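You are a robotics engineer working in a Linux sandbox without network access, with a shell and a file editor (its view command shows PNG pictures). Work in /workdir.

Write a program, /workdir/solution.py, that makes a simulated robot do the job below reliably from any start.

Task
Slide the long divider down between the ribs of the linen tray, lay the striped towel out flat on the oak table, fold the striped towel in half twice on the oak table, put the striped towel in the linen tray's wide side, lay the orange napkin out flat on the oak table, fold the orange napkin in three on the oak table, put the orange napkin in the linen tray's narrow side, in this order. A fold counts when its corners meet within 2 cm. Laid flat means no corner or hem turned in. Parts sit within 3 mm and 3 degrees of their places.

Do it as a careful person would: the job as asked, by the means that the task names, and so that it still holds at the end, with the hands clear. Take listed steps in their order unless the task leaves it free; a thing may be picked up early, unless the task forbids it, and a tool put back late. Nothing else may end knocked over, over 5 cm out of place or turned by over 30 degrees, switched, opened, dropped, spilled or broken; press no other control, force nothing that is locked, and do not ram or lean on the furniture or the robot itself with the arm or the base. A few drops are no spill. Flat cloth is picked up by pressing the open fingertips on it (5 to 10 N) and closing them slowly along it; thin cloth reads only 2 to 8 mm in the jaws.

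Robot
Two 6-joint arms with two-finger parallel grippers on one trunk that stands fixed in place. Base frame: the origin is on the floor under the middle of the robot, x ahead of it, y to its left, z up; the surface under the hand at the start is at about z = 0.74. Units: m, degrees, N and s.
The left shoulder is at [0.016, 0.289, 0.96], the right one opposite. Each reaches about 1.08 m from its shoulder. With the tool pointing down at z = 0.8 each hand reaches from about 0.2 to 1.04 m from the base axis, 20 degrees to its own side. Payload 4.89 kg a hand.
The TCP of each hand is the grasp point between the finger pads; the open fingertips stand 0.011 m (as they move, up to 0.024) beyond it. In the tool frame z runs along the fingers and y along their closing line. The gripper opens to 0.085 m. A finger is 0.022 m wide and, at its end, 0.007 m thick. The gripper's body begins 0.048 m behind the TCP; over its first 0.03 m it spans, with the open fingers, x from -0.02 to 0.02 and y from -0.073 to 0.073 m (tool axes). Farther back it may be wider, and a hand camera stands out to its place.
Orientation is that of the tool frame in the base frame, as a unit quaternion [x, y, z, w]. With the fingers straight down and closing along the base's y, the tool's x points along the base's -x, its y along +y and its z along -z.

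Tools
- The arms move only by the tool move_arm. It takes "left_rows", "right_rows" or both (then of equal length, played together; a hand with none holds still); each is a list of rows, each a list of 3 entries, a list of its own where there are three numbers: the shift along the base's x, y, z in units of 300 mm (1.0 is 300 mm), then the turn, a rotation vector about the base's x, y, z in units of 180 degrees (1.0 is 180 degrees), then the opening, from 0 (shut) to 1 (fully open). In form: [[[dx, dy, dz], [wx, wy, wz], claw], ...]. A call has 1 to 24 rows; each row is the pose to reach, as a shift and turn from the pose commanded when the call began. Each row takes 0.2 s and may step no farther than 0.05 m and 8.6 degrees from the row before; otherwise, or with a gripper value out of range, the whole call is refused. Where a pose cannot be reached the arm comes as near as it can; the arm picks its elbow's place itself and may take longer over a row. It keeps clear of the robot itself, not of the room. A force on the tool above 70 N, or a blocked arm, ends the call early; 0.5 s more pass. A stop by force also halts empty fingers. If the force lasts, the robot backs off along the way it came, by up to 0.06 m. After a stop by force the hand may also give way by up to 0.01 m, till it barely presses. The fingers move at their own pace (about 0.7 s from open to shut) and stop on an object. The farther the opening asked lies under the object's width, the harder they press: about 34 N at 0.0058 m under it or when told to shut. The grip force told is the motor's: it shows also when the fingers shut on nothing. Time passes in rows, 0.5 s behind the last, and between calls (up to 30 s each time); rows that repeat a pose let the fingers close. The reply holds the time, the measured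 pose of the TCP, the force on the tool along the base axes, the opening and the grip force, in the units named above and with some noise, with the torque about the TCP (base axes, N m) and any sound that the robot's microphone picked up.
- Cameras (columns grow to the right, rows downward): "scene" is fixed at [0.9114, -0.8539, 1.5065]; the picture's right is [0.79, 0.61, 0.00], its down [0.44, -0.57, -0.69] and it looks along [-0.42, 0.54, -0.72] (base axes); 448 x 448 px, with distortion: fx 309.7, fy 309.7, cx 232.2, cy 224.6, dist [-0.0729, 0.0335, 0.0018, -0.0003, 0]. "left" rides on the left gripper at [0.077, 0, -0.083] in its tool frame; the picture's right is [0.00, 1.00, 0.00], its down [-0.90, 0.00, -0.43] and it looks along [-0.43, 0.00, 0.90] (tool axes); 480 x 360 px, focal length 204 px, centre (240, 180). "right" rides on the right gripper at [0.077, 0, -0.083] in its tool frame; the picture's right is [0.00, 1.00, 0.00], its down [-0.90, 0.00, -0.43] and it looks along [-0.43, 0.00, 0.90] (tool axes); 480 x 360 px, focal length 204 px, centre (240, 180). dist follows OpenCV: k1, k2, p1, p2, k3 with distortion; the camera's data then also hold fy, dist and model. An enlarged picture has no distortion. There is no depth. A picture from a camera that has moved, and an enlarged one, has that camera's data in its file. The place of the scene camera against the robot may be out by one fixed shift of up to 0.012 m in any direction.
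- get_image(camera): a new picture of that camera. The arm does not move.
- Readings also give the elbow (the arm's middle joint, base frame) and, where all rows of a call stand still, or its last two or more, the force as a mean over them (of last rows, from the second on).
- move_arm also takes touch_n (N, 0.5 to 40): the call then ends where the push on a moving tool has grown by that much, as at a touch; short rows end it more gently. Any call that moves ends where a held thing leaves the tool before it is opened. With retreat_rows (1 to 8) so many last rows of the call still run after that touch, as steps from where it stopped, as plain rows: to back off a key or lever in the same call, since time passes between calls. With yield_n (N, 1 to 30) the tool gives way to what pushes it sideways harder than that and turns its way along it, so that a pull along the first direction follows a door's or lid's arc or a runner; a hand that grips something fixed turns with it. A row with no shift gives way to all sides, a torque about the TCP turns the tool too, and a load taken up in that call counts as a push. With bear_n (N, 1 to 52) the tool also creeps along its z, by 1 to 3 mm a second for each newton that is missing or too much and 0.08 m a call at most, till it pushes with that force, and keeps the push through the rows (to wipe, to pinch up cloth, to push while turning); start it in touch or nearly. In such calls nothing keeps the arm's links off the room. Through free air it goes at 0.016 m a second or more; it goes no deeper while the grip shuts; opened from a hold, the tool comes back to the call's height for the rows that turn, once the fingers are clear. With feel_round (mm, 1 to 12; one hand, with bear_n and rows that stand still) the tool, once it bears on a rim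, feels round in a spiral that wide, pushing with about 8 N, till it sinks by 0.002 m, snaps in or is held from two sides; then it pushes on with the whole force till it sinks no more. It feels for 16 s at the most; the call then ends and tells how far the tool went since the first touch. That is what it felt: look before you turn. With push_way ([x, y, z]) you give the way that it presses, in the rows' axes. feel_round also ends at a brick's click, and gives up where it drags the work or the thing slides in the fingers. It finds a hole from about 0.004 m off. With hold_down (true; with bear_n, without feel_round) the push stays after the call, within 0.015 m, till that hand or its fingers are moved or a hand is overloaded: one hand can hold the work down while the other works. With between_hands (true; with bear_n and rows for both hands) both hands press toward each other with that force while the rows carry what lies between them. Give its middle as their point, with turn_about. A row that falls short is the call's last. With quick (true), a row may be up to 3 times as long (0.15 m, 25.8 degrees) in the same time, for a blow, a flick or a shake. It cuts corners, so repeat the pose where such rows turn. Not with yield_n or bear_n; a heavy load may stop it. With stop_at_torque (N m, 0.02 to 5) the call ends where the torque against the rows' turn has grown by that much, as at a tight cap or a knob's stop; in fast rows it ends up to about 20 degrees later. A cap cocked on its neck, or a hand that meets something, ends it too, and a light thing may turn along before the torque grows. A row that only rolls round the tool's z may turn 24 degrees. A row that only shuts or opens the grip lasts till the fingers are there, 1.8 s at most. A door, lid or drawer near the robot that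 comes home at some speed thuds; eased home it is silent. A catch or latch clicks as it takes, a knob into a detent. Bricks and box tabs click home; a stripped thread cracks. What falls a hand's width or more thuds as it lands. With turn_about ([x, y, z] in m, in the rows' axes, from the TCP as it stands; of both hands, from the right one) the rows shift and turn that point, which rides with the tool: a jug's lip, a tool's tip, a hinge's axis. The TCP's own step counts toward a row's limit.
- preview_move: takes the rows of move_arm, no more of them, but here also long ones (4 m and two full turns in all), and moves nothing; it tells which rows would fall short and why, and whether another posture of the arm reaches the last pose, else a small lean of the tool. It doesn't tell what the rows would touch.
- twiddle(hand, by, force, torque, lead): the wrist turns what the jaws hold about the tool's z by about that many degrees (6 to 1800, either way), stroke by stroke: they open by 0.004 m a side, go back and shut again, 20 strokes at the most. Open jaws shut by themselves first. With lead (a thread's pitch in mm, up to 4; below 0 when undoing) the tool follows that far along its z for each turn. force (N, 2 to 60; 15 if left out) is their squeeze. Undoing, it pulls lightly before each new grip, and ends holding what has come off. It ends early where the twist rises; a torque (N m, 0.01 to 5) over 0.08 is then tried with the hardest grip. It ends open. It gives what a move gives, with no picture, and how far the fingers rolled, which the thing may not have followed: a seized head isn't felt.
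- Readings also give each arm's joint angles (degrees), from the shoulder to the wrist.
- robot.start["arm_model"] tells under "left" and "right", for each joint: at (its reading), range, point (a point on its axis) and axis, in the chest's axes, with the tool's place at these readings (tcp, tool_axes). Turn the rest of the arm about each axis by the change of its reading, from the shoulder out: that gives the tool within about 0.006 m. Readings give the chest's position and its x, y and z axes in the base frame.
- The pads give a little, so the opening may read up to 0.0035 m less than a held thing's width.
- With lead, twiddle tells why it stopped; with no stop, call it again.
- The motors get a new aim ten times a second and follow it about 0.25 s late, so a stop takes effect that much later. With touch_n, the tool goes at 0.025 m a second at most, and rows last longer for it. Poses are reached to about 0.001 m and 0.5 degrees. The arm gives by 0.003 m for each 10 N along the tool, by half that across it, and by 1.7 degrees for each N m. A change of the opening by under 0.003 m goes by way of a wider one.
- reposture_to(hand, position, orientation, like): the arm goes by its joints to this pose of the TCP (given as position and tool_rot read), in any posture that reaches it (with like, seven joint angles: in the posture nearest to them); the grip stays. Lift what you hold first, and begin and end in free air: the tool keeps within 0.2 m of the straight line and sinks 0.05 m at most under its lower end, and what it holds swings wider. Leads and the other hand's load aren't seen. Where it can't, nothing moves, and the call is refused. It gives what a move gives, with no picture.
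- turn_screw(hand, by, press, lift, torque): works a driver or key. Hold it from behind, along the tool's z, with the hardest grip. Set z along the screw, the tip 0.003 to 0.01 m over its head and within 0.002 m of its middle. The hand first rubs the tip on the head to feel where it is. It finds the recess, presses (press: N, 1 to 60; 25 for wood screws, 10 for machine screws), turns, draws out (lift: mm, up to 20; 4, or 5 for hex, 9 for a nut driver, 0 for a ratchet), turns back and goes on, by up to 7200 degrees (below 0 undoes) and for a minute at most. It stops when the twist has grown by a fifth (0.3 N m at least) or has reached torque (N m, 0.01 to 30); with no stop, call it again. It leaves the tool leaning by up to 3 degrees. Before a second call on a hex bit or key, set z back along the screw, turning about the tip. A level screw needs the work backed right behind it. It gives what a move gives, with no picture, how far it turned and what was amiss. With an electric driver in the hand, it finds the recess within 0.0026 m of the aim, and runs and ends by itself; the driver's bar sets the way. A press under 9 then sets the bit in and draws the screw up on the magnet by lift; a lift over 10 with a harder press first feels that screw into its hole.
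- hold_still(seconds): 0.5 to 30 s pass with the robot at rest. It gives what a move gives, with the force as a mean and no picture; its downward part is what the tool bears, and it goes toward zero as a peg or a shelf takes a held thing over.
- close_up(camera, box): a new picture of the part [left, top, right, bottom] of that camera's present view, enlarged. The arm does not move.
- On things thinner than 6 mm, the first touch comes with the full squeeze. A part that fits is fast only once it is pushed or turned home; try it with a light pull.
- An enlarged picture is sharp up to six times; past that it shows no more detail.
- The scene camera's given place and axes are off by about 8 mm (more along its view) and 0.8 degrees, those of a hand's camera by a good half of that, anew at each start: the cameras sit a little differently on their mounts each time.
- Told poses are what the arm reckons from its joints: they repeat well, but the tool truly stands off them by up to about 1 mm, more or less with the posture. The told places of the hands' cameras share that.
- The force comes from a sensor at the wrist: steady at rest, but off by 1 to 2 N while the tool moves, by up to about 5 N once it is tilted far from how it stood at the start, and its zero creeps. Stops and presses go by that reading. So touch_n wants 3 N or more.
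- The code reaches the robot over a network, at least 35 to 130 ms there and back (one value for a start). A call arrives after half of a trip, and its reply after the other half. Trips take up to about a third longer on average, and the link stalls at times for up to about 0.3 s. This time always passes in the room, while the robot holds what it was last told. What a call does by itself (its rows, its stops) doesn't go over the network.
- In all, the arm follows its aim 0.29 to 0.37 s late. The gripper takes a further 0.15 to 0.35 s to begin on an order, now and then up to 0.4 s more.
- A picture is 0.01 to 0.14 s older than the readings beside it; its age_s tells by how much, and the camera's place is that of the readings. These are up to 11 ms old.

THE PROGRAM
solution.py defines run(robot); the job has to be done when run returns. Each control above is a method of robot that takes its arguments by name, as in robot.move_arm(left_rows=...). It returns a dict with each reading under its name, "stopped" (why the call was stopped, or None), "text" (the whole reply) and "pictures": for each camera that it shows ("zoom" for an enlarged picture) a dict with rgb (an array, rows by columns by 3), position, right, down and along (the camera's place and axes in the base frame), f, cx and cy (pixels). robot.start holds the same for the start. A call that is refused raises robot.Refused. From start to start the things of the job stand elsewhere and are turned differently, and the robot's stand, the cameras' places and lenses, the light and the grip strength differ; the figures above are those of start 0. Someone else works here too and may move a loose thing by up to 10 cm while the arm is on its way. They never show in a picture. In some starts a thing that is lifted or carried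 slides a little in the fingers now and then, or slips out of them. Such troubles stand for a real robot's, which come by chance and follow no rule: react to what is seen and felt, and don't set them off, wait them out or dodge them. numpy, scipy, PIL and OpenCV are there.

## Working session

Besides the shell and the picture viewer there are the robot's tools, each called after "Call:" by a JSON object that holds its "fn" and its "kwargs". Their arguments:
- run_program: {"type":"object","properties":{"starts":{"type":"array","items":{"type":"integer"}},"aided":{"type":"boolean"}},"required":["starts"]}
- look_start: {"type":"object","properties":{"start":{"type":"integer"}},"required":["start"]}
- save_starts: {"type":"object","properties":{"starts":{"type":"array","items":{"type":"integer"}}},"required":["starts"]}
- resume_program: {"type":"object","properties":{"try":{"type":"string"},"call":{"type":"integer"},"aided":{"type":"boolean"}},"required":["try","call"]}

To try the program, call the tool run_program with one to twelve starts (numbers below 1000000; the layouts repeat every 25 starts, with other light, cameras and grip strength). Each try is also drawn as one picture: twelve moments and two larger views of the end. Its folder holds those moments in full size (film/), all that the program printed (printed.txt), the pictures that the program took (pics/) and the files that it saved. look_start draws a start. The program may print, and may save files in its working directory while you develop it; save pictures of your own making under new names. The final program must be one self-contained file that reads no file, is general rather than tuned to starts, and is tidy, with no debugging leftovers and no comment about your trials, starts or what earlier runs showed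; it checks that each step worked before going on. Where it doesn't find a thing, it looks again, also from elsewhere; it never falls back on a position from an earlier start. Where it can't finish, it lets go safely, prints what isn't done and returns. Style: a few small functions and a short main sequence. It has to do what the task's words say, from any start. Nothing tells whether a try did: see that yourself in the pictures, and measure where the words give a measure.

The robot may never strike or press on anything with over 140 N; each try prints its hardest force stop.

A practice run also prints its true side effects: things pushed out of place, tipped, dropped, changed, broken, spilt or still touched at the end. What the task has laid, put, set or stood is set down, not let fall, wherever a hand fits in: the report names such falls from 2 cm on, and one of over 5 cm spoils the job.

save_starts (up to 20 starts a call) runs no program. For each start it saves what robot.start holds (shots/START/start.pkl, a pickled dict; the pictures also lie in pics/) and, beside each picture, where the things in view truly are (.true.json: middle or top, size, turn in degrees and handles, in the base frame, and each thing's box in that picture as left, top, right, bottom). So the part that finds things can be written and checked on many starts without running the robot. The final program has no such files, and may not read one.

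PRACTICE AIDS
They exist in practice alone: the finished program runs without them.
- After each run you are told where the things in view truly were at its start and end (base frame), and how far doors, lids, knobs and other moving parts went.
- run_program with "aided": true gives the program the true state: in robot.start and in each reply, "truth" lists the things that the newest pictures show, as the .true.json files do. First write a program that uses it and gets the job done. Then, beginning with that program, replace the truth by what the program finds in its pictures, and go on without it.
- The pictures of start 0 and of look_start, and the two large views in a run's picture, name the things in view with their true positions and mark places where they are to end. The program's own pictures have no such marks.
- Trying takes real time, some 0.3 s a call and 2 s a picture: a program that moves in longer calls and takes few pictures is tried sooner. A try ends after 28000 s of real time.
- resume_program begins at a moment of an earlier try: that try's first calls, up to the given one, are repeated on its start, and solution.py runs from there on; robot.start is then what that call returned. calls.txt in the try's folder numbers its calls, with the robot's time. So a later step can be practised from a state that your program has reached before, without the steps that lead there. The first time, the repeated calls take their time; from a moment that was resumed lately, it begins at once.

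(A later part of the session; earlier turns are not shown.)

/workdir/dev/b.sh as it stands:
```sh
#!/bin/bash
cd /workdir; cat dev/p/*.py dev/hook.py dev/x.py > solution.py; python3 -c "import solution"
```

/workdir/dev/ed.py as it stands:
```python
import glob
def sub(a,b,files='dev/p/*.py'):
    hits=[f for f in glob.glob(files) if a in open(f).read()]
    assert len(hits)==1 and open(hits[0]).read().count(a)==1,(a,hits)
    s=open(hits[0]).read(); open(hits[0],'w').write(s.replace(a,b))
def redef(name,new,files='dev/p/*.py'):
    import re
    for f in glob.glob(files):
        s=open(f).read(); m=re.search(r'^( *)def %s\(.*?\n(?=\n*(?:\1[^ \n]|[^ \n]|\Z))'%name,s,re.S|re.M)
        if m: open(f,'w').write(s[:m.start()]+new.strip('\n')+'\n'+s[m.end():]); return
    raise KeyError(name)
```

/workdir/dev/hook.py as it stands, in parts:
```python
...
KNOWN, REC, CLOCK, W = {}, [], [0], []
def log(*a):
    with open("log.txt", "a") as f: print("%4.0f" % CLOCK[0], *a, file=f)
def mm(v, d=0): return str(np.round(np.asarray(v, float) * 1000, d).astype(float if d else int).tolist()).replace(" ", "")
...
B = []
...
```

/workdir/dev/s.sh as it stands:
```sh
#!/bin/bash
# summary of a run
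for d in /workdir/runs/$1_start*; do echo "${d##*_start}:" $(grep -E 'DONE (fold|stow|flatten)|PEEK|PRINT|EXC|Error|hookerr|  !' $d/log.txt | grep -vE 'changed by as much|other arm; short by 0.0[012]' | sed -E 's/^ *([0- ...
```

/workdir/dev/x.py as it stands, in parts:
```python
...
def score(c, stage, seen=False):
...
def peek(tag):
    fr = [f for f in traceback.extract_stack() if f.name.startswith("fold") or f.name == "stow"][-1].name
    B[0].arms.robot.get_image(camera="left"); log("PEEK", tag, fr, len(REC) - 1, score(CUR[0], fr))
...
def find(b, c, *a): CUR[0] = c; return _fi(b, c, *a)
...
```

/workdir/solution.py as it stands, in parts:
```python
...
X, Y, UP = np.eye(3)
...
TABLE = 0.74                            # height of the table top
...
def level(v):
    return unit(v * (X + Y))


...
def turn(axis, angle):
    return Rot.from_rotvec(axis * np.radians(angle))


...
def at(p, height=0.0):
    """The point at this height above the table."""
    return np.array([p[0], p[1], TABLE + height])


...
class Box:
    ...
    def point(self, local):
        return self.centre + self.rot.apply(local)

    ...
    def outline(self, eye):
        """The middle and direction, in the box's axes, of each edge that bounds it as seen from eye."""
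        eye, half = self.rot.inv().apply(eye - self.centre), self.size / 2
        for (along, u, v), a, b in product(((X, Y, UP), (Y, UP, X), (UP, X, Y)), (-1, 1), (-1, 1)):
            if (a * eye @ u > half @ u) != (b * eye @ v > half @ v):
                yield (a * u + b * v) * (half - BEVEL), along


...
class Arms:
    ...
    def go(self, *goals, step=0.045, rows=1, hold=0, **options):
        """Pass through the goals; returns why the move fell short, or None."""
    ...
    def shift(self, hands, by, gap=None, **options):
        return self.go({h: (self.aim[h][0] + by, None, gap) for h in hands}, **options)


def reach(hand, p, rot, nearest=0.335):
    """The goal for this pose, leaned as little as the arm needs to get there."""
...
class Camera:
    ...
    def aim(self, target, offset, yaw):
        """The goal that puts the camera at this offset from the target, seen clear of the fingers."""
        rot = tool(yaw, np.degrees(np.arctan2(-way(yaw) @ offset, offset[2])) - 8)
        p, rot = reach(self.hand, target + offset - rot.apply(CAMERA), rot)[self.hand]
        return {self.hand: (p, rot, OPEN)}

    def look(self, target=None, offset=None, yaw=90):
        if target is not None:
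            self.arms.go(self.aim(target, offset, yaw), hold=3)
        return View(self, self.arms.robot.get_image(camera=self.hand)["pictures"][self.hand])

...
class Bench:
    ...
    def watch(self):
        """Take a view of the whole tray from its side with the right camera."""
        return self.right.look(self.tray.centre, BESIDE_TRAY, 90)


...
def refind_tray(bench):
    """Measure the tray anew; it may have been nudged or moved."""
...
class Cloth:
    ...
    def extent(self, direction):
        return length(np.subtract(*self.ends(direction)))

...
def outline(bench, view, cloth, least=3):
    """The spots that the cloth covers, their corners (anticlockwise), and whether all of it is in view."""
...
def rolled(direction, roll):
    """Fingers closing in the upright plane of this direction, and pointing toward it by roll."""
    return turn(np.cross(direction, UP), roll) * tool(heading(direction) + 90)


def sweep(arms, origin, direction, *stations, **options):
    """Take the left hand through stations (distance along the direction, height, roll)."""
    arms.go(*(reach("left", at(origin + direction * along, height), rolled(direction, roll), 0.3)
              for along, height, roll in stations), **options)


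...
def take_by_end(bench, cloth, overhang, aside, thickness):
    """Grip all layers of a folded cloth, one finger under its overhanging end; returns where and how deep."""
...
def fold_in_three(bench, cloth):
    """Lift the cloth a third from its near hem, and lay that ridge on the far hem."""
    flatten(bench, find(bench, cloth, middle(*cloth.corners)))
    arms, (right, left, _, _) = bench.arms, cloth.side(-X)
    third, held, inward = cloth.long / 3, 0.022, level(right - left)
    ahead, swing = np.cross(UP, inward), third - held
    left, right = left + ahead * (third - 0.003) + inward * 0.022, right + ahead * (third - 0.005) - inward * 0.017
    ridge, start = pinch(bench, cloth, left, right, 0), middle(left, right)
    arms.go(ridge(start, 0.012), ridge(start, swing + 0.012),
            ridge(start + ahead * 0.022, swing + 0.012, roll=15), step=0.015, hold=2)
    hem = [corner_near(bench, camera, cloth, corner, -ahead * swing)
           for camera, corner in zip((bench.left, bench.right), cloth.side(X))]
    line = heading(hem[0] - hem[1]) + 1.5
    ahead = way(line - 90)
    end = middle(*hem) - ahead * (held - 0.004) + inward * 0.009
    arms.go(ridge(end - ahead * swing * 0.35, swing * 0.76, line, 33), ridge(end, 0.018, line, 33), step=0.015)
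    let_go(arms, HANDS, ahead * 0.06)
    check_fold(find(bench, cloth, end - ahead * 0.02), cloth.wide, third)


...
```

View /tmp/a.png

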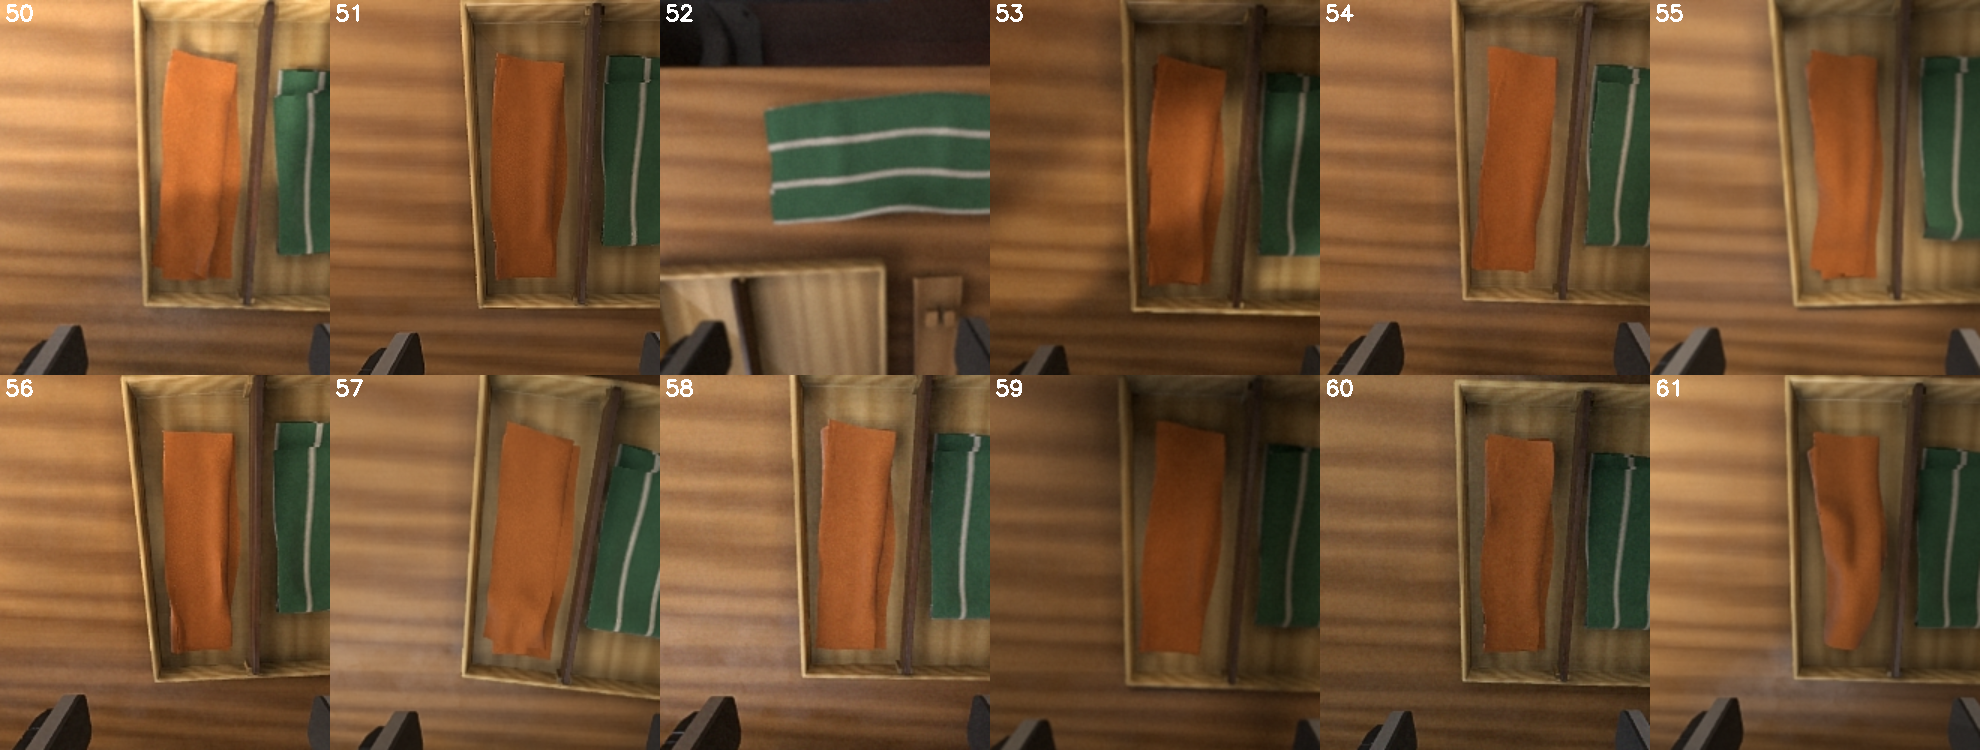

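```bash
cd /workdir && cp solution.py dev/sol071.py; cat > /tmp/e.py <<'EOF'
exec(open('dev/ed.py').read())
sub("left + ahead * (third - 0.003) + inward * 0.022, right + ahead * (third - 0.005)","left + ahead * (third - 0.003) + inward * 0.022, right + ahead * (third - 0.008)")
EOF
python3 /tmp/e.py; cp dev/x0.py dev/x.py; cat >> dev/x.py <<'EOF'
ONLY = lambda: "o"
_at2 = attempt
def attempt(b, step, *things):
    if step.__name__ != "insert_divider": return _at2(b, step, *things)
def let_go(arms, hands, away):
    across = arms.aim[hands[0]][1].apply(Y); two = len(hands) == 2
    if two: peek("a")
    arms.shift(hands, across * np.sign(across[2]) * 0.012, 0.028, rows=3, hold=2)
    if two: peek("b"); B[0].right.look()
    arms.shift(hands, away + UP * 0.008, step=0.013)
    if two: peek("c"); B[0].right.look()
    righted = turn(np.cross(UP, level(away)), -15)
    arms.go({h: (arms.aim[h][0] + level(away) * 0.02 + UP * 0.09, righted * arms.aim[h][1]) for h in hands})
    if two: peek("d"); B[0].right.look()
def stow(bench, cloth, side, width, overhang, aside, thickness, roll):
    arms, tray = bench.arms, refind_tray(bench)
    edge, overhang = take_by_end(bench, cloth, overhang, aside, thickness)
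    end, along, drop = at(tray.point([-0.1, side + aside * 0.6, 0])), tray.rot.apply(X), cloth.extent(Y) - overhang
    peek("grip"); across = np.cross(UP, along)
    sweep(arms, edge, -Y, (0.02, 0.05, 15), (0.05, 0.09, roll - 20), (0.08, 0.16, roll - 15), (0.1, drop + 0.1, roll - 10), step=0.025)
    def sw(*st, **o): arms.go(*(reach("left", at(end + along * a + across * y, h), rolled(turn(UP, t).apply(along), r), 0.3) for a, h, r, t, y in st), **o)
    plan = [(0, 0), (0, 0), (15, 0), (-15, 0), (0, 0.02), (0, -0.02), (0, 0), (-15, 0), (15, 0), (0, 0)]
    for n, (t, y) in enumerate(plan):
        if n: sw((0.04, 0.05, roll + 10, 0, 0), (drop - 0.053, drop - 0.018, roll, 0, 0), step=0.025)
        sw((drop + 0.052, drop + 0.1, roll, t, 0), step=0.03, hold=6)
        bench.left.look(); D = score(cloth, "")
        sw((drop + 0.052, drop + 0.022, roll, t, 0), (drop - 0.053, drop - 0.018, roll, t, y), (0.04, 0.05, roll + 10, 0, y / 2), (0.015, 0.026, 28, 0, 0), (0, 0.024, 28, 0, 0), step=0.02)
        spots = outline(bench, bench.right.look(end + along * (drop - 0.03), [-0.05, 0.02, 0.3], -125), cloth)[0]
        u, v = (spots - end) @ along, (spots - end) @ across
        log("EXP", n, t, mm(y), len(REC) - 1, D, score(cloth, ""), "w", mm([np.ptp(v[abs(u - u.max() + k) < 0.012]) for k in (0.018, 0.04, 0.08)]), "len", mm(u.max()), "top", mm(KNOWN[cloth.name]["top_z"] - TABLE))
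        bench.watch()
    let_go(arms, ["left"], -along * (overhang + 0.008))
    find(bench, cloth, at(tray.point(Y * side)))
EOF
bash dev/b.sh
```

```text
(no output)
```

Call:
{"fn": "run_program", "kwargs": {"starts": [26,52,28,33,37,38,42,43,46,31,29,34], "aided": true}}

```text
start 26: the program ran to its end; ended at 514 s after 259 calls; force stops 0; side effects: none; picture: runs/072_start26/film.png
truly, at the start (base frame, m): linen tray middle [0.653, 0.242, 0.762], turned -90.0 degrees; long divider middle [0.712, 0.519, 0.777], turned 11.0 degrees; striped towel middle [0.779, -0.384, 0.745], its own corners [[0.71, -0.237, 0.741], [0.686, -0.52, 0.741], [0.887, -0.532, 0.741], [0.881, -0.245, 0.741]], 48% lying open; oak table top [0.63, 0.07, 0.74], turned -90.0 degrees; linen tray's wide side top [0.653, 0.313, 0.745], turned -90.0 degrees; orange napkin middle [0.841, -0.096, 0.744], its own corners [[0.729, -0.174, 0.741], [0.974, -0.082, 0.741], [0.927, 0.037, 0.741], [0.696, -0.088, 0.741]], 53% lying open; linen tray's narrow side top [0.654, 0.141, 0.745], turned -90.0 degrees
truly, at the end (base frame, m): linen tray middle [0.653, 0.242, 0.762], turned -90.0 degrees; long divider middle [0.712, 0.519, 0.777], turned 11.0 degrees; striped towel middle [0.775, -0.386, 0.746], its own corners [[0.644, -0.279, 0.749], [0.692, -0.523, 0.741], [0.887, -0.532, 0.741], [0.881, -0.245, 0.741]], 51% lying open; oak table top [0.63, 0.07, 0.74], turned -90.0 degrees; linen tray's wide side top [0.653, 0.313, 0.745], turned -90.0 degrees; orange napkin middle [0.664, 0.135, 0.748], its own corners [[0.522, 0.104, 0.765], [0.795, 0.097, 0.761], [0.806, 0.175, 0.746], [0.527, 0.18, 0.746]], 35% lying open; linen tray's narrow side top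 [0.653, 0.141, 0.745], turned -90.0 degrees; teal t-shirt middle [0.439, -0.709, 0.773], its own corners (two of the hem, then the upper outer ends) [[0.484, -0.703, 0.743], [0.443, -0.697, 0.741], [0.392, -0.637, 0.741], [0.458, -0.811, 0.741]], the middle of its top edge [0.385, -0.723, 0.747], 21% lying open; folded yellow t-shirt middle [0.715, -0.705, 0.771], turned -89.0 degrees; folded yellow t-shirt middle [0.725, -0.701, 0.75], turned -91.0 degrees
The job is done.

start 52: the program ran to its end; ended at 518 s after 254 calls; force stops 0; side effects: none; picture: runs/072_start52/film.png
truly, at the start (base frame, m): linen tray middle [0.662, 0.382, 0.762], turned -88.0 degrees; long divider middle [0.684, 0.641, 0.777], turned 2.0 degrees; striped towel middle [0.83, -0.22, 0.745], its own corners [[0.747, -0.079, 0.741], [0.749, -0.364, 0.741], [0.952, -0.356, 0.741], [0.918, -0.072, 0.741]], 48% lying open; oak table top [0.63, 0.22, 0.74], turned -90.0 degrees; linen tray's wide side top [0.66, 0.453, 0.745], turned -88.0 degrees; orange napkin middle [0.849, 0.046, 0.744], its own corners [[0.712, 0.045, 0.741], [0.965, -0.018, 0.741], [0.994, 0.108, 0.741], [0.734, 0.134, 0.741]], 52% lying open; linen tray's narrow side top [0.665, 0.281, 0.745], turned -88.0 degrees; divider stand middle [0.684, 0.641, 0.755], turned 2.0 degrees
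truly, at the end (base frame, m): linen tray middle [0.662, 0.382, 0.762], turned -88.0 degrees; long divider middle [0.684, 0.641, 0.777], turned 2.0 degrees; striped towel middle [0.826, -0.222, 0.745], its own corners [[0.727, -0.088, 0.741], [0.753, -0.366, 0.741], [0.952, -0.356, 0.741], [0.918, -0.072, 0.741]], 49% lying open; oak table top [0.63, 0.22, 0.74], turned -90.0 degrees; linen tray's wide side top [0.659, 0.453, 0.745], turned -88.0 degrees; orange napkin middle [0.672, 0.277, 0.748], its own corners [[0.531, 0.24, 0.758], [0.804, 0.238, 0.751], [0.815, 0.307, 0.746], [0.536, 0.318, 0.746]], 36% lying open; linen tray's narrow side top [0.665, 0.281, 0.745], turned -88.0 degrees; teal t-shirt middle [0.439, -0.559, 0.773], its own corners (two of the hem, then the upper outer ends) [[0.484, -0.553, 0.743], [0.443, -0.547, 0.741], [0.392, -0.487, 0.741], [0.458, -0.661, 0.741]], the middle of its top edge [0.385, -0.573, 0.747], 21% lying open; folded yellow t-shirt middle [0.715, -0.555, 0.771], turned -89.0 degrees; folded yellow t-shirt middle [0.725, -0.551, 0.75], turned -91.0 degrees
The job is done.

start 28: the program ran to its end; ended at 496 s after 263 calls; force stops 0; side effects: none; picture: runs/072_start28/film.png
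truly, at the start (base frame, m): linen tray middle [0.657, 0.279, 0.762], turned -91.0 degrees; long divider middle [0.694, 0.562, 0.777], turned 5.0 degrees; striped towel middle [0.84, -0.324, 0.745], its own corners [[0.772, -0.177, 0.741], [0.748, -0.461, 0.741], [0.951, -0.47, 0.741], [0.941, -0.185, 0.741]], 49% lying open; oak table top [0.63, 0.12, 0.74], turned -90.0 degrees; linen tray's wide side top [0.658, 0.35, 0.745], turned -91.0 degrees; orange napkin middle [0.801, -0.022, 0.744], its own corners [[0.676, -0.074, 0.741], [0.933, -0.03, 0.741], [0.906, 0.095, 0.741], [0.658, 0.006, 0.741]], 52% lying open; linen tray's narrow side top [0.655, 0.178, 0.745], turned -91.0 degrees; divider stand middle [0.694, 0.562, 0.755], turned 5.0 degrees
truly, at the end (base frame, m): linen tray middle [0.657, 0.279, 0.762], turned -91.0 degrees; long divider middle [0.694, 0.562, 0.777], turned 5.0 degrees; striped towel middle [0.838, -0.325, 0.745], its own corners [[0.744, -0.185, 0.741], [0.748, -0.461, 0.741], [0.951, -0.47, 0.741], [0.941, -0.185, 0.741]], 49% lying open; oak table top [0.63, 0.12, 0.74], turned -90.0 degrees; linen tray's wide side top [0.658, 0.35, 0.745], turned -91.0 degrees; orange napkin middle [0.659, 0.171, 0.748], its own corners [[0.515, 0.147, 0.748], [0.788, 0.127, 0.751], [0.803, 0.162, 0.746], [0.532, 0.225, 0.746]], 39% lying open; linen tray's narrow side top [0.655, 0.178, 0.745], turned -91.0 degrees; teal t-shirt middle [0.439, -0.659, 0.773], its own corners (two of the hem, then the upper outer ends) [[0.484, -0.653, 0.743], [0.443, -0.647, 0.741], [0.392, -0.587, 0.741], [0.458, -0.761, 0.741]], the middle of its top edge [0.385, -0.673, 0.747], 21% lying open; folded yellow t-shirt middle [0.715, -0.655, 0.771], turned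 -89.0 degrees; folded yellow t-shirt middle [0.725, -0.651, 0.75], turned -91.0 degrees
The job is done.

start 33: the program ran to its end; ended at 504 s after 260 calls; force stops 0; side effects: none; picture: runs/072_start33/film.png
truly, at the start (base frame, m): linen tray middle [0.687, 0.227, 0.762], turned -91.0 degrees; long divider middle [0.716, 0.472, 0.777], turned 5.0 degrees; striped towel middle [0.834, -0.377, 0.745], its own corners [[0.768, -0.229, 0.741], [0.738, -0.511, 0.741], [0.938, -0.527, 0.741], [0.939, -0.241, 0.741]], 48% lying open; oak table top [0.63, 0.07, 0.74], turned -90.0 degrees; linen tray's wide side top [0.688, 0.298, 0.745], turned -91.0 degrees; orange napkin middle [0.799, -0.108, 0.744], its own corners [[0.672, -0.161, 0.741], [0.93, -0.124, 0.741], [0.912, 0.003, 0.741], [0.659, -0.069, 0.741]], 52% lying open; linen tray's narrow side top [0.686, 0.126, 0.745], turned -91.0 degrees
truly, at the end (base frame, m): linen tray middle [0.687, 0.227, 0.762], turned -91.0 degrees; long divider middle [0.716, 0.472, 0.777], turned 5.0 degrees; striped towel middle [0.816, -0.384, 0.745], its own corners [[0.666, -0.263, 0.741], [0.745, -0.525, 0.741], [0.938, -0.527, 0.741], [0.939, -0.241, 0.741]], 55% lying open; oak table top [0.63, 0.07, 0.74], turned -90.0 degrees; linen tray's wide side top [0.688, 0.298, 0.745], turned -91.0 degrees; orange napkin middle [0.694, 0.123, 0.748], its own corners [[0.555, 0.089, 0.762], [0.826, 0.087, 0.752], [0.837, 0.156, 0.746], [0.557, 0.164, 0.746]], 37% lying open; linen tray's narrow side top [0.686, 0.126, 0.745], turned -91.0 degrees; teal t-shirt middle [0.439, -0.709, 0.773], its own corners (two of the hem, then the upper outer ends) [[0.484, -0.703, 0.743], [0.443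, -0.697, 0.741], [0.392, -0.637, 0.741], [0.458, -0.811, 0.741]], the middle of its top edge [0.385, -0.723, 0.747], 21% lying open; folded yellow t-shirt middle [0.715, -0.705, 0.771], turned -89.0 degrees; folded yellow t-shirt middle [0.725, -0.701, 0.75], turned -91.0 degrees
The job is done.

start 37: the program ran to its end; ended at 495 s after 260 calls; force stops 0; side effects: none; picture: runs/072_start37/film.png
truly, at the start (base frame, m): linen tray middle [0.663, 0.286, 0.762], turned -87.0 degrees; long divider middle [0.693, 0.541, 0.777], turned 6.0 degrees; striped towel middle [0.83, -0.32, 0.745], its own corners [[0.751, -0.178, 0.741], [0.747, -0.463, 0.741], [0.947, -0.46, 0.741], [0.922, -0.175, 0.741]], 49% lying open; oak table top [0.63, 0.12, 0.74], turned -90.0 degrees; linen tray's wide side top [0.659, 0.357, 0.745], turned -87.0 degrees; orange napkin middle [0.867, -0.046, 0.747], its own corners [[0.732, -0.075, 0.741], [0.987, -0.104, 0.741], [1.004, 0.028, 0.741], [0.741, 0.023, 0.741]], 46% lying open; linen tray's narrow side top [0.668, 0.185, 0.745], turned -87.0 degrees; divider stand middle [0.693, 0.541, 0.755], turned 6.0 degrees
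truly, at the end (base frame, m): linen tray middle [0.663, 0.286, 0.762], turned -87.0 degrees; long divider middle [0.693, 0.541, 0.777], turned 6.0 degrees; striped towel middle [0.825, -0.322, 0.746], its own corners [[0.683, -0.223, 0.741], [0.752, -0.465, 0.741], [0.947, -0.46, 0.741], [0.922, -0.175, 0.741]], 50% lying open; oak table top [0.63, 0.12, 0.74], turned -90.0 degrees; linen tray's wide side top [0.659, 0.357, 0.745], turned -87.0 degrees; orange napkin middle [0.675, 0.177, 0.748], its own corners [[0.532, 0.137, 0.758], [0.804, 0.133, 0.747], [0.811, 0.239, 0.746], [0.533, 0.207, 0.746]], 40% lying open; linen tray's narrow side top [0.668, 0.185, 0.745], turned -87.0 degrees; teal t-shirt middle [0.439, -0.659, 0.773], its own corners (two of the hem, then the upper outer ends) [[0.484, -0.653, 0.743], [0.443, -0.647, 0.741], [0.392, -0.587, 0.741], [0.458, -0.761, 0.741]], the middle of its top edge [0.385, -0.673, 0.747], 21% lying open; folded yellow t-shirt middle [0.715, -0.655, 0.771], turned -89.0 degrees; folded yellow t-shirt middle [0.725, -0.651, 0.75], turned -91.0 degrees
The job is done.

start 38: the program ran to its end; ended at 513 s after 261 calls; force stops 0; side effects: none; picture: runs/072_start38/film.png
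truly, at the start (base frame, m): linen tray middle [0.689, 0.194, 0.762], turned -90.0 degrees; long divider middle [0.675, 0.433, 0.777], turned 3.0 degrees; striped towel middle [0.828, -0.424, 0.745], its own corners [[0.757, -0.278, 0.741], [0.736, -0.561, 0.741], [0.937, -0.57, 0.741], [0.927, -0.284, 0.741]], 49% lying open; oak table top [0.63, 0.02, 0.74], turned -90.0 degrees; linen tray's wide side top [0.689, 0.265, 0.745], turned -90.0 degrees; orange napkin middle [0.853, -0.177, 0.744], its own corners [[0.72, -0.208, 0.741], [0.981, -0.212, 0.741], [0.981, -0.084, 0.741], [0.721, -0.118, 0.741]], 52% lying open; linen tray's narrow side top [0.688, 0.093, 0.745], turned -90.0 degrees; divider stand middle [0.675, 0.433, 0.755], turned 3.0 degrees
truly, at the end (base frame, m): linen tray middle [0.688, 0.194, 0.762], turned -90.0 degrees; long divider middle [0.675, 0.433, 0.777], turned 3.0 degrees; striped towel middle [0.824, -0.425, 0.745], its own corners [[0.718, -0.29, 0.741], [0.736, -0.562, 0.741], [0.937, -0.57, 0.741], [0.927, -0.284, 0.741]], 49% lying open; oak table top [0.63, 0.02, 0.74], turned -90.0 degrees; linen tray's wide side top [0.689, 0.265, 0.745], turned -90.0 degrees; orange napkin middle [0.693, 0.092, 0.748], its own corners [[0.554, 0.05, 0.749], [0.828, 0.057, 0.754], [0.833, 0.127, 0.746], [0.554, 0.131, 0.746]], 35% lying open; linen tray's narrow side top [0.688, 0.093, 0.745], turned -90.0 degrees; teal t-shirt middle [0.439, -0.759, 0.773], its own corners (two of the hem, then the upper outer ends) [[0.484, -0.753, 0.743], [0.443, -0.746, 0.741], [0.392, -0.686, 0.741], [0.458, -0.861, 0.741]], the middle of its top edge [0.385, -0.773, 0.747], 21% lying open; folded yellow t-shirt middle [0.715, -0.754, 0.771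], turned -89.0 degrees; folded yellow t-shirt middle [0.725, -0.75, 0.75], turned -91.0 degrees
The job is done.

start 42: the program ran to its end; ended at 504 s after 264 calls; force stops 0; side effects: none; picture: runs/072_start42/film.png
truly, at the start (base frame, m): linen tray middle [0.67, 0.183, 0.762], turned -89.0 degrees; long divider middle [0.7, 0.442, 0.777], turned 4.0 degrees; striped towel middle [0.834, -0.421, 0.745], its own corners [[0.764, -0.274, 0.741], [0.741, -0.557, 0.741], [0.942, -0.567, 0.741], [0.934, -0.281, 0.741]], 48% lying open; oak table top [0.63, 0.02, 0.74], turned -90.0 degrees; linen tray's wide side top [0.669, 0.254, 0.745], turned -89.0 degrees; orange napkin middle [0.839, -0.152, 0.744], its own corners [[0.71, -0.199, 0.741], [0.969, -0.174, 0.741], [0.956, -0.045, 0.741], [0.7, -0.106, 0.741]], 53% lying open; linen tray's narrow side top [0.671, 0.082, 0.745], turned -89.0 degrees; divider stand middle [0.7, 0.442, 0.755], turned 4.0 degrees
truly, at the end (base frame, m): linen tray middle [0.67, 0.183, 0.762], turned -89.0 degrees; long divider middle [0.7, 0.442, 0.777], turned 4.0 degrees; striped towel middle [0.831, -0.421, 0.745], its own corners [[0.731, -0.28, 0.741], [0.741, -0.557, 0.741], [0.942, -0.567, 0.741], [0.934, -0.281, 0.741]], 49% lying open; oak table top [0.63, 0.02, 0.74], turned -90.0 degrees; linen tray's wide side top [0.669, 0.254, 0.745], turned -89.0 degrees; orange napkin middle [0.677, 0.078, 0.748], its own corners [[0.536, 0.045, 0.755], [0.806, 0.025, 0.748], [0.816, 0.127, 0.746], [0.538, 0.118, 0.746]], 37% lying open; linen tray's narrow side top [0.671, 0.082, 0.745], turned -89.0 degrees; teal t-shirt middle [0.439, -0.759, 0.773], its own corners (two of the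 hem, then the upper outer ends) [[0.484, -0.753, 0.743], [0.443, -0.746, 0.741], [0.392, -0.686, 0.741], [0.458, -0.861, 0.741]], the middle of its top edge [0.385, -0.773, 0.747], 21% lying open; folded yellow t-shirt middle [0.715, -0.754, 0.771], turned -89.0 degrees; folded yellow t-shirt middle [0.725, -0.75, 0.75], turned -91.0 degrees
The job is done.

start 43: the program ran to its end; ended at 514 s after 261 calls; force stops 0; side effects: none; picture: runs/072_start43/film.png
truly, at the start (base frame, m): linen tray middle [0.676, 0.291, 0.762], turned -90.0 degrees; long divider middle [0.683, 0.549, 0.777], turned 8.0 degrees; striped towel middle [0.85, -0.319, 0.745], its own corners [[0.779, -0.174, 0.741], [0.76, -0.457, 0.741], [0.961, -0.465, 0.741], [0.949, -0.179, 0.741]], 48% lying open; oak table top [0.63, 0.12, 0.74], turned -90.0 degrees; linen tray's wide side top [0.677, 0.362, 0.745], turned -90.0 degrees; orange napkin middle [0.82, -0.038, 0.744], its own corners [[0.682, -0.043, 0.741], [0.938, -0.099, 0.741], [0.964, 0.027, 0.741], [0.702, 0.046, 0.741]], 52% lying open; linen tray's narrow side top [0.675, 0.19, 0.745], turned -90.0 degrees; divider stand middle [0.683, 0.549, 0.755], turned 8.0 degrees
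truly, at the end (base frame, m): linen tray middle [0.676, 0.291, 0.762], turned -90.0 degrees; long divider middle [0.683, 0.549, 0.777], turned 8.0 degrees; striped towel middle [0.831, -0.326, 0.745], its own corners [[0.667, -0.213, 0.741], [0.769, -0.469, 0.741], [0.961, -0.464, 0.741], [0.949, -0.179, 0.741]], 57% lying open; oak table top [0.63, 0.12, 0.74], turned -90.0 degrees; linen tray's wide side top [0.677, 0.362, 0.745], turned -90.0 degrees; orange napkin middle [0.684, 0.183, 0.748], its own corners [[0.539, 0.154, 0.762], [0.81, 0.128, 0.747], [0.824, 0.233, 0.746], [0.545, 0.226, 0.746]], 38% lying open; linen tray's narrow side top [0.675, 0.19, 0.745], turned -90.0 degrees; teal t-shirt middle [0.439, -0.659, 0.773], its own corners (two of the hem, then the upper outer ends) [[0.484, -0.653, 0.743], [0.443, -0.647, 0.741], [0.392, -0.587, 0.741], [0.458, -0.761, 0.741]], the middle of its top edge [0.385, -0.673, 0.747], 21% lying open; folded yellow t-shirt middle [0.715, -0.655, 0.771], turned -89.0 degrees; folded yellow t-shirt middle [0.725, -0.651, 0.75], turned -91.0 degrees
The job is done.

start 46: the program ran to its end; ended at 513 s after 259 calls; force stops 0; side effects: none; picture: runs/072_start46/film.png
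truly, at the start (base frame, m): linen tray middle [0.677, 0.227, 0.762], turned -90.0 degrees; long divider middle [0.671, 0.492, 0.777], turned -3.0 degrees; striped towel middle [0.74, -0.377, 0.745], its own corners [[0.661, -0.235, 0.741], [0.657, -0.519, 0.741], [0.859, -0.515, 0.741], [0.832, -0.231, 0.741]], 48% lying open; oak table top [0.63, 0.07, 0.74], turned -90.0 degrees; linen tray's wide side top [0.677, 0.298, 0.745], turned -90.0 degrees; orange napkin middle [0.81, -0.075, 0.748], its own corners [[0.675, -0.105, 0.741], [0.93, -0.132, 0.741], [0.947, -0.003, 0.741], [0.684, -0.007, 0.741]], 45% lying open; linen tray's narrow side top [0.678, 0.126, 0.745], turned -90.0 degrees; divider stand middle [0.671, 0.492, 0.755], turned -3.0 degrees
truly, at the end (base frame, m): linen tray middle [0.677, 0.227, 0.762], turned -90.0 degrees; long divider middle [0.671, 0.492, 0.777], turned -3.0 degrees; striped towel middle [0.735, -0.38, 0.745], its own corners [[0.662, -0.242, 0.741], [0.661, -0.522, 0.741], [0.859, -0.515, 0.741], [0.817, -0.229, 0.741]], 49% lying open; oak table top [0.63, 0.07, 0.74], turned -90.0 degrees; linen tray's wide side top [0.677, 0.298, 0.745], turned -90.0 degrees; orange napkin middle [0.689, 0.114, 0.748], its own corners [[0.544, 0.085, 0.76], [0.819, 0.06, 0.747], [0.83, 0.166, 0.746], [0.551, 0.156, 0.746]], 38% lying open; linen tray's narrow side top [0.678, 0.126, 0.745], turned -90.0 degrees; teal t-shirt middle [0.439, -0.709, 0.773], its own corners (two of the hem, then the upper outer ends) [[0.484, -0.703, 0.743], [0.443, -0.697, 0.741], [0.392, -0.637, 0.741], [0.458, -0.811, 0.741]], the middle of its top edge [0.385, -0.723, 0.747], 21% lying open; folded yellow t-shirt middle [0.715, -0.705, 0.771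], turned -89.0 degrees; folded yellow t-shirt middle [0.725, -0.701, 0.75], turned -91.0 degrees
The job is done.

start 31: the program ran to its end; ended at 511 s after 265 calls; force stops 0; side effects: none; picture: runs/072_start31/film.png
truly, at the start (base frame, m): linen tray middle [0.73, 0.33, 0.762], turned -86.0 degrees; long divider middle [0.768, 0.616, 0.777], turned -11.0 degrees; striped towel middle [0.824, -0.284, 0.745], its own corners [[0.755, -0.138, 0.741], [0.735, -0.422, 0.741], [0.937, -0.428, 0.741], [0.922, -0.143, 0.741]], 49% lying open; oak table top [0.68, 0.17, 0.74], turned -90.0 degrees; linen tray's wide side top [0.725, 0.401, 0.745], turned -86.0 degrees; orange napkin middle [0.839, -0.003, 0.744], its own corners [[0.724, -0.08, 0.741], [0.972, 0.007, 0.741], [0.927, 0.129, 0.741], [0.694, 0.008, 0.741]], 52% lying open; linen tray's narrow side top [0.737, 0.229, 0.745], turned -86.0 degrees
truly, at the end (base frame, m): linen tray middle [0.73, 0.33, 0.762], turned -86.0 degrees; long divider middle [0.768, 0.616, 0.777], turned -11.0 degrees; striped towel middle [0.822, -0.285, 0.744], its own corners [[0.754, -0.138, 0.741], [0.735, -0.423, 0.741], [0.937, -0.428, 0.741], [0.922, -0.143, 0.741]], 50% lying open; oak table top [0.68, 0.17, 0.74], turned -90.0 degrees; linen tray's wide side top [0.725, 0.401, 0.745], turned -86.0 degrees; orange napkin middle [0.743, 0.228, 0.748], its own corners [[0.605, 0.185, 0.768], [0.877, 0.201, 0.749], [0.886, 0.269, 0.746], [0.608, 0.266, 0.746]], 38% lying open; linen tray's narrow side top [0.736, 0.229, 0.745], turned -86.0 degrees; teal t-shirt middle [0.489, -0.609, 0.773], its own corners (two of the hem, then the upper outer ends) [[0.534, -0.603, 0.743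], [0.493, -0.597, 0.741], [0.442, -0.537, 0.741], [0.508, -0.711, 0.741]], the middle of its top edge [0.435, -0.623, 0.747], 21% lying open; folded yellow t-shirt middle [0.765, -0.605, 0.771], turned -89.0 degrees; folded yellow t-shirt middle [0.775, -0.601, 0.75], turned -91.0 degrees
The job is done.

start 29: the program ran to its end; ended at 166 s after 116 calls; force stops 0; side effects: none; picture: runs/072_start29/film.png
truly, at the start (base frame, m): linen tray middle [0.746, 0.24, 0.762], turned -91.0 degrees; long divider middle [0.794, 0.512, 0.777], turned 10.0 degrees; striped towel middle [0.931, -0.379, 0.745], its own corners [[0.862, -0.232, 0.741], [0.838, -0.513, 0.741], [1.039, -0.526, 0.741], [1.032, -0.24, 0.741]], 48% lying open; oak table top [0.73, 0.07, 0.74], turned -90.0 degrees; linen tray's wide side top [0.747, 0.311, 0.745], turned -91.0 degrees; orange napkin middle [0.899, -0.093, 0.744], its own corners [[0.763, -0.097, 0.741], [1.018, -0.153, 0.741], [1.043, -0.026, 0.741], [0.78, -0.009, 0.741]], 52% lying open; linen tray's narrow side top [0.745, 0.139, 0.745], turned -91.0 degrees
truly, at the end (base frame, m): linen tray middle [0.746, 0.24, 0.762], turned -91.0 degrees; long divider middle [0.794, 0.512, 0.777], turned 10.0 degrees; striped towel middle [0.912, -0.385, 0.745], its own corners [[0.75, -0.268, 0.741], [0.845, -0.527, 0.741], [1.039, -0.525, 0.741], [1.032, -0.24, 0.741]], 56% lying open; oak table top [0.73, 0.07, 0.74], turned -90.0 degrees; linen tray's wide side top [0.747, 0.311, 0.745], turned -91.0 degrees; orange napkin middle [0.565, -0.17, 0.749], its own corners [[0.567, -0.029, 0.751], [0.501, -0.283, 0.741], [0.594, -0.311, 0.741], [0.605, -0.037, 0.741]], 32% lying open; linen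 tray's narrow side top [0.745, 0.139, 0.745], turned -91.0 degrees; divider stand middle [0.794, 0.512, 0.755], turned 10.0 degrees
Stopped: the outline of the folded orange napkin is 4 cm off. Not done: folding the napkin in three, putting the napkin in the narrow side.

start 34: the program ran to its end; ended at 504 s after 257 calls; force stops 0; side effects: none; picture: runs/072_start34/film.png
truly, at the start (base frame, m): linen tray middle [0.712, 0.381, 0.762], turned -92.0 degrees; long divider middle [0.732, 0.618, 0.777], turned 0.0 degrees; striped towel middle [0.886, -0.227, 0.745], its own corners [[0.815, -0.082, 0.741], [0.799, -0.367, 0.741], [1.001, -0.37, 0.741], [0.983, -0.084, 0.741]], 49% lying open; oak table top [0.68, 0.22, 0.74], turned -90.0 degrees; linen tray's wide side top [0.715, 0.451, 0.745], turned -92.0 degrees; orange napkin middle [0.83, 0.066, 0.747], its own corners [[0.714, -0.011, 0.742], [0.962, 0.057, 0.741], [0.935, 0.179, 0.741], [0.689, 0.086, 0.741]], 46% lying open; linen tray's narrow side top [0.708, 0.28, 0.745], turned -92.0 degrees
truly, at the end (base frame, m): linen tray middle [0.712, 0.381, 0.762], turned -92.0 degrees; long divider middle [0.732, 0.618, 0.777], turned 0.0 degrees; striped towel middle [0.885, -0.227, 0.744], its own corners [[0.819, -0.081, 0.741], [0.799, -0.368, 0.741], [1.001, -0.37, 0.741], [0.983, -0.084, 0.741]], 50% lying open; oak table top [0.68, 0.22, 0.74], turned -90.0 degrees; linen tray's wide side top [0.715, 0.451, 0.745], turned -92.0 degrees; orange napkin middle [0.717, 0.274, 0.749], its own corners [[0.575, 0.244, 0.759], [0.845, 0.229, 0.751], [0.863, 0.297, 0.746], [0.584, 0.325, 0.746]], 35% lying open; linen tray's narrow side top [0.708, 0.28, 0.745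], turned -92.0 degrees; teal t-shirt middle [0.489, -0.559, 0.773], its own corners (two of the hem, then the upper outer ends) [[0.534, -0.553, 0.743], [0.493, -0.546, 0.741], [0.442, -0.486, 0.741], [0.508, -0.661, 0.741]], the middle of its top edge [0.435, -0.573, 0.747], 21% lying open; folded yellow t-shirt middle [0.765, -0.554, 0.771], turned -89.0 degrees; folded yellow t-shirt middle [0.775, -0.55, 0.75], turned -91.0 degrees
The job is done.
```

```bash
cd /workdir; bash dev/s.sh 072; for d in runs/072_start*; do echo ${d##*start}; grep EXP $d/log.txt | awk '{print $4,$5,$7,$8,$10,$12}'; done
```

```text
26: 130 fl 1.0|a H[77,87]lat[5,8]|b H[78,88]lat[5,8]|c H[78,88]lat[4,8]|d H[78,88]lat[4,8]|160 F3 H[78,88]lat[4,8]in[4,2,4,3]|grip H[76,87]lat[7,8]|514 stow H[76,78]lat[4,10]in[7,8,0,3] x[-133,151]y[-53,40]top25| 514 The job is done.|
28: 123 fl 1.0|a H[81,90]lat[6,6]|b H[85,91]lat[4,7]|c H[85,91]lat[3,7]|d H[85,91]lat[3,7]|153 F3 H[85,91]lat[3,7]in[3,6,0,0]|grip H[71,89]lat[2,11]|496 stow H[80,37]lat[-1,7]in[0,21,45,9] x[-139,144]y[-69,46]top27| 496 The job is done.|
29: 127 fl 1.0|a H[13,90]lat[0,24]|b H[38,93]lat[6,24]|c H[38,94]lat[6,24]|d H[38,94]lat[6,24]| 161 Stopped: the outline of the folded orange napkin is 4 cm off. Not done: folding the napkin in three, putting the napkin in the nar|
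31: 132 fl 1.0|a H[81,92]lat[7,7]|b H[82,92]lat[7,7]|c H[82,92]lat[7,7]|d H[82,92]lat[7,7]|161 F3 H[82,92]lat[7,7]in[5,6,-1,-1]|grip H[78,91]lat[5,9]|511 stow H[81,68]lat[4,10]in[4,20,14,-1] x[-133,147]y[-57,48]top28| 511 The job is done.|
33: 126 fl 1.0|a H[74,82]lat[1,6]|b H[75,81]lat[1,8]|c H[76,79]lat[1,7]|d H[76,79]lat[1,7]|157 F3 H[76,79]lat[1,7]in[7,-15,0,1]|grip H[74,80]lat[9,6]|504 stow H[75,69]lat[0,9]in[5,17,14,9] x[-124,148]y[-57,46]top22| 504 The job is done.|
34: 128 fl 0.99|a H[73,88]lat[6,7]|b H[74,91]lat[6,9]|c H[75,90]lat[6,9]|d H[75,90]lat[6,9]|159 F3 H[75,90]lat[6,9]in[8,1,2,-1]|grip H[76,90]lat[9,9]|504 stow H[81,69]lat[1,11]in[2,23,11,2] x[-134,143]y[-65,43]top24| 504 The job is done.|
37: 122 fl 1.0|a H[73,101]lat[10,10]|b H[73,101]lat[10,12]|c H[73,101]lat[10,12]|d H[73,101]lat[10,12]|151 F3 H[73,101]lat[10,12]in[9,2,0,7]|grip H[63,99]lat[13,14]|495 stow H[69,105]lat[9,19]in[14,1,-4,6] x[-138,148]y[-57,48]top21| 495 The job is done.|
38: 131 fl 1.0|a H[82,95]lat[3,5]|b H[83,96]lat[2,6]|c H[82,96]lat[1,6]|d H[82,96]lat[1,6]|162 F3 H[82,96]lat[1,6]in[5,3,1,-2]|grip H[77,95]lat[7,7]|512 stow H[81,70]lat[-1,4]in[1,18,12,4] x[-135,143]y[-53,50]top27| 512 The job is done.|
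42: 128 fl 1.0|a H[81,89]lat[1,5]|b H[80,91]lat[0,6]|c H[77,91]lat[1,6]|d H[77,91]lat[1,6]|157 F3 H[77,91]lat[1,6]in[3,5,1,8]|grip H[69,91]lat[5,10]|504 stow H[73,102]lat[4,13]in[8,2,-1,11] x[-136,145]y[-62,43]top29| 504 The job is done.|
43: 128 fl 1.0|a H[76,98]lat[7,9]|b H[77,98]lat[7,10]|c H[76,98]lat[7,10]|d H[76,98]lat[7,10]|159 F3 H[76,98]lat[7,10]in[8,4,0,3]|grip H[70,98]lat[13,11]|514 stow H[72,105]lat[8,17]in[11,1,-3,5] x[-137,148]y[-61,45]top23| 514 The job is done.|
46: 131 fl 1.0|a H[74,91]lat[8,6]|b H[77,94]lat[8,7]|c H[75,94]lat[8,7]|d H[75,94]lat[8,7]|160 F3 H[75,94]lat[8,7]in[8,2,3,6]|grip H[68,94]lat[13,7]|513 stow H[71,106]lat[10,15]in[13,-1,-2,5] x[-136,150]y[-65,42]top25| 513 The job is done.|
52: 134 fl 1.0|a H[82,91]lat[3,5]|b H[82,94]lat[2,7]|c H[82,94]lat[2,7]|d H[82,94]lat[2,7]|165 F3 H[82,94]lat[2,7]in[2,2,2,2]|grip H[67,92]lat[-1,11]|518 stow H[78,69]lat[2,8]in[4,23,14,6] x[-137,143]y[-66,45]top25| 518 The job is done.|
26
0 0 D[77,84] H[75,82]lat[-3,12] [90,88,98] 253
0 0 D[75,85] H[74,82]lat[-7,10] [88,88,96] 253
15 0 D[75,86] H[73,79]lat[-4,10] [88,88,96] 255
-15 0 D[76,89] H[73,85]lat[-8,11] [90,90,96] 253
0 20 D[75,88] H[74,82]lat[0,10] [88,86,94] 255
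0 -20 D[76,88] H[73,83]lat[-6,11] [90,90,98] 253
0 0 D[75,89] H[74,81]lat[-6,10] [88,88,96] 255
-15 0 D[77,88] H[73,85]lat[-7,11] [92,90,96] 253
15 0 D[76,88] H[74,79]lat[-3,9] [86,86,94] 255
0 0 D[76,88] H[74,78]lat[-5,10] [88,88,92] 255
28
0 0 D[78,79] H[77,72]lat[-11,11] [96,94,90] 249
0 0 D[79,73] H[77,70]lat[-11,11] [98,98,88] 250
15 0 D[78,73] H[76,66]lat[-10,9] [104,102,92] 250
-15 0 D[79,69] H[75,62]lat[-14,7] [106,102,96] 250
0 20 D[78,59] H[78,60]lat[-8,8] [104,102,96] 250
0 -20 D[79,61] H[76,61]lat[-12,10] [106,106,98] 251
0 0 D[79,64] H[76,62]lat[-9,10] [108,104,98] 251
-15 0 D[79,68] H[77,46]lat[-15,6] [106,106,104] 250
15 0 D[80,55] H[77,46]lat[-10,8] [106,104,100] 251
0 0 D[81,60] H[76,38]lat[-16,6] [106,106,104] 247
29
31
0 0 D[80,79] H[77,72]lat[-6,12] [97,95,88] 250
0 0 D[78,73] H[77,71]lat[-6,11] [99,97,88] 248
15 0 D[79,76] H[74,67]lat[-14,11] [104,102,90] 250
-15 0 D[79,77] H[77,70]lat[-11,11] [100,99,88] 250
0 20 D[81,75] H[77,68]lat[-10,11] [103,101,89] 249
0 -20 D[82,75] H[78,69]lat[-11,10] [101,99,90] 250
0 0 D[82,76] H[77,68]lat[-9,10] [103,101,90] 250
-15 0 D[83,74] H[78,70]lat[-8,11] [101,99,88] 250
15 0 D[82,77] H[76,66]lat[-10,9] [105,102,90] 250
0 0 D[82,76] H[79,68]lat[-7,10] [103,101,90] 250
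33
0 0 D[73,77] H[72,76]lat[3,10] [92,90,88] 253
0 0 D[72,73] H[72,71]lat[1,9] [98,96,86] 251
15 0 D[72,73] H[71,68]lat[1,8] [100,98,88] 251
-15 0 D[72,73] H[71,74]lat[2,9] [94,94,88] 253
0 20 D[73,74] H[71,70]lat[4,8] [98,96,86] 252
0 -20 D[72,75] H[71,73]lat[2,9] [96,94,88] 251
0 0 D[71,75] H[71,70]lat[2,9] [100,96,88] 253
-15 0 D[71,75] H[71,73]lat[3,9] [96,92,88] 253
15 0 D[70,77] H[71,68]lat[2,9] [100,100,88] 253
0 0 D[72,74] H[71,69]lat[2,9] [102,98,90] 253
34
0 0 D[77,79] H[75,75]lat[-3,12] [94,94,88] 249
0 0 D[77,79] H[75,73]lat[-4,11] [98,94,90] 249
15 0 D[76,80] H[75,69]lat[-3,10] [102,98,88] 249
-15 0 D[76,77] H[74,71]lat[-3,11] [99,96,90] 249
0 20 D[76,81] H[74,70]lat[-1,11] [99,98,88] 249
0 -20 D[76,80] H[75,71]lat[-4,12] [98,96,88] 250
0 0 D[77,81] H[74,70]lat[-4,11] [100,96,88] 251
-15 0 D[76,80] H[74,72]lat[-3,11] [100,94,88] 251
15 0 D[76,80] H[75,67]lat[-3,10] [104,100,90] 251
0 0 D[77,79] H[75,69]lat[-3,11] [102,98,90] 251
37
0 0 D[63,106] H[61,108]lat[9,21] [108,105,97] 249
0 0 D[63,109] H[62,108]lat[7,21] [108,105,99] 250
15 0 D[63,110] H[61,105]lat[8,20] [104,101,97] 250
-15 0 D[64,109] H[62,108]lat[6,22] [106,104,97] 250
0 20 D[63,110] H[61,106]lat[7,21] [104,101,98] 250
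0 -20 D[62,109] H[62,106]lat[5,22] [108,103,97] 249
0 0 D[63,109] H[62,106]lat[7,22] [106,103,99] 250
-15 0 D[63,109] H[61,107]lat[9,22] [106,104,97] 250
15 0 D[63,110] H[61,104]lat[10,20] [104,100,97] 250
0 0 D[63,109] H[61,104]lat[9,21] [104,101,97] 250
38
0 0 D[78,80] H[77,75]lat[0,4] [94,94,86] 246
0 0 D[78,77] H[76,73]lat[-2,5] [96,96,86] 248
15 0 D[78,82] H[77,70]lat[1,4] [100,98,90] 246
-15 0 D[78,82] H[77,72]lat[-2,5] [96,94,88] 246
0 20 D[77,81] H[76,71]lat[1,5] [100,100,90] 248
0 -20 D[78,80] H[77,71]lat[-3,5] [110,98,90] 246
0 0 D[77,78] H[76,70]lat[-1,5] [100,100,90] 246
-15 0 D[78,78] H[76,71]lat[-1,5] [100,98,88] 248
15 0 D[77,79] H[76,69]lat[0,4] [102,102,92] 248
0 0 D[77,77] H[76,70]lat[-1,4] [102,102,92] 248
42
0 0 D[69,93] H[68,91]lat[1,13] [96,92,96] 248
0 0 D[70,92] H[68,90]lat[0,11] [96,92,96] 248
15 0 D[69,94] H[68,86]lat[3,11] [90,88,94] 250
-15 0 D[70,93] H[68,99]lat[2,14] [104,98,98] 251
0 20 D[70,96] H[68,91]lat[2,13] [98,94,96] 249
0 -20 D[69,96] H[68,99]lat[0,14] [106,100,98] 249
0 0 D[70,93] H[69,101]lat[1,14] [104,100,100] 249
-15 0 D[69,97] H[68,103]lat[1,15] [102,98,98] 249
15 0 D[69,100] H[68,101]lat[1,14] [102,100,98] 249
0 0 D[70,99] H[69,101]lat[1,14] [104,98,98] 249
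43
0 0 D[70,99] H[69,105]lat[7,17] [104,98,100] 248
0 0 D[69,103] H[69,105]lat[7,18] [102,100,100] 248
15 0 D[69,103] H[69,101]lat[7,17] [100,98,98] 248
-15 0 D[69,105] H[68,105]lat[7,19] [104,102,98] 250
0 20 D[69,105] H[68,105]lat[8,18] [102,98,98] 250
0 -20 D[69,106] H[69,106]lat[5,18] [104,100,100] 248
0 0 D[69,106] H[69,105]lat[7,19] [104,100,98] 250
-15 0 D[69,105] H[69,105]lat[6,19] [104,100,98] 250
15 0 D[69,104] H[69,103]lat[7,17] [102,98,98] 248
0 0 D[70,106] H[69,103]lat[5,18] [102,98,96] 250
46
0 0 D[69,103] H[66,109]lat[8,15] [108,104,100] 254
0 0 D[68,106] H[65,108]lat[7,16] [106,104,98] 252
15 0 D[67,108] H[65,105]lat[7,14] [104,100,98] 254
-15 0 D[68,109] H[66,108]lat[8,16] [106,106,100] 254
0 20 D[68,110] H[65,105]lat[8,16] [102,100,98] 254
0 -20 D[68,110] H[66,105]lat[8,16] [106,104,98] 254
0 0 D[68,109] H[66,106]lat[6,15] [104,102,98] 254
-15 0 D[67,111] H[66,108]lat[8,17] [106,104,98] 254
15 0 D[66,110] H[65,102]lat[6,14] [102,98,96] 254
0 0 D[67,108] H[66,105]lat[7,15] [104,100,98] 254
52
0 0 D[79,80] H[77,75]lat[-5,10] [97,95,89] 244
0 0 D[80,77] H[77,73]lat[-7,10] [99,97,89] 246
15 0 D[78,77] H[76,70]lat[-5,9] [102,101,90] 246
-15 0 D[80,78] H[77,71]lat[-6,9] [101,97,89] 248
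0 20 D[80,78] H[77,70]lat[-3,7] [102,99,89] 248
0 -20 D[80,77] H[77,69]lat[-6,10] [101,100,89] 248
0 0 D[80,77] H[78,69]lat[-6,8] [103,102,90] 248
-15 0 D[79,77] H[77,69]lat[-5,9] [101,99,89] 248
15 0 D[79,78] H[77,67]lat[-5,7] [107,104,94] 248
0 0 D[79,77] H[77,69]lat[-5,8] [105,104,92] 248
```

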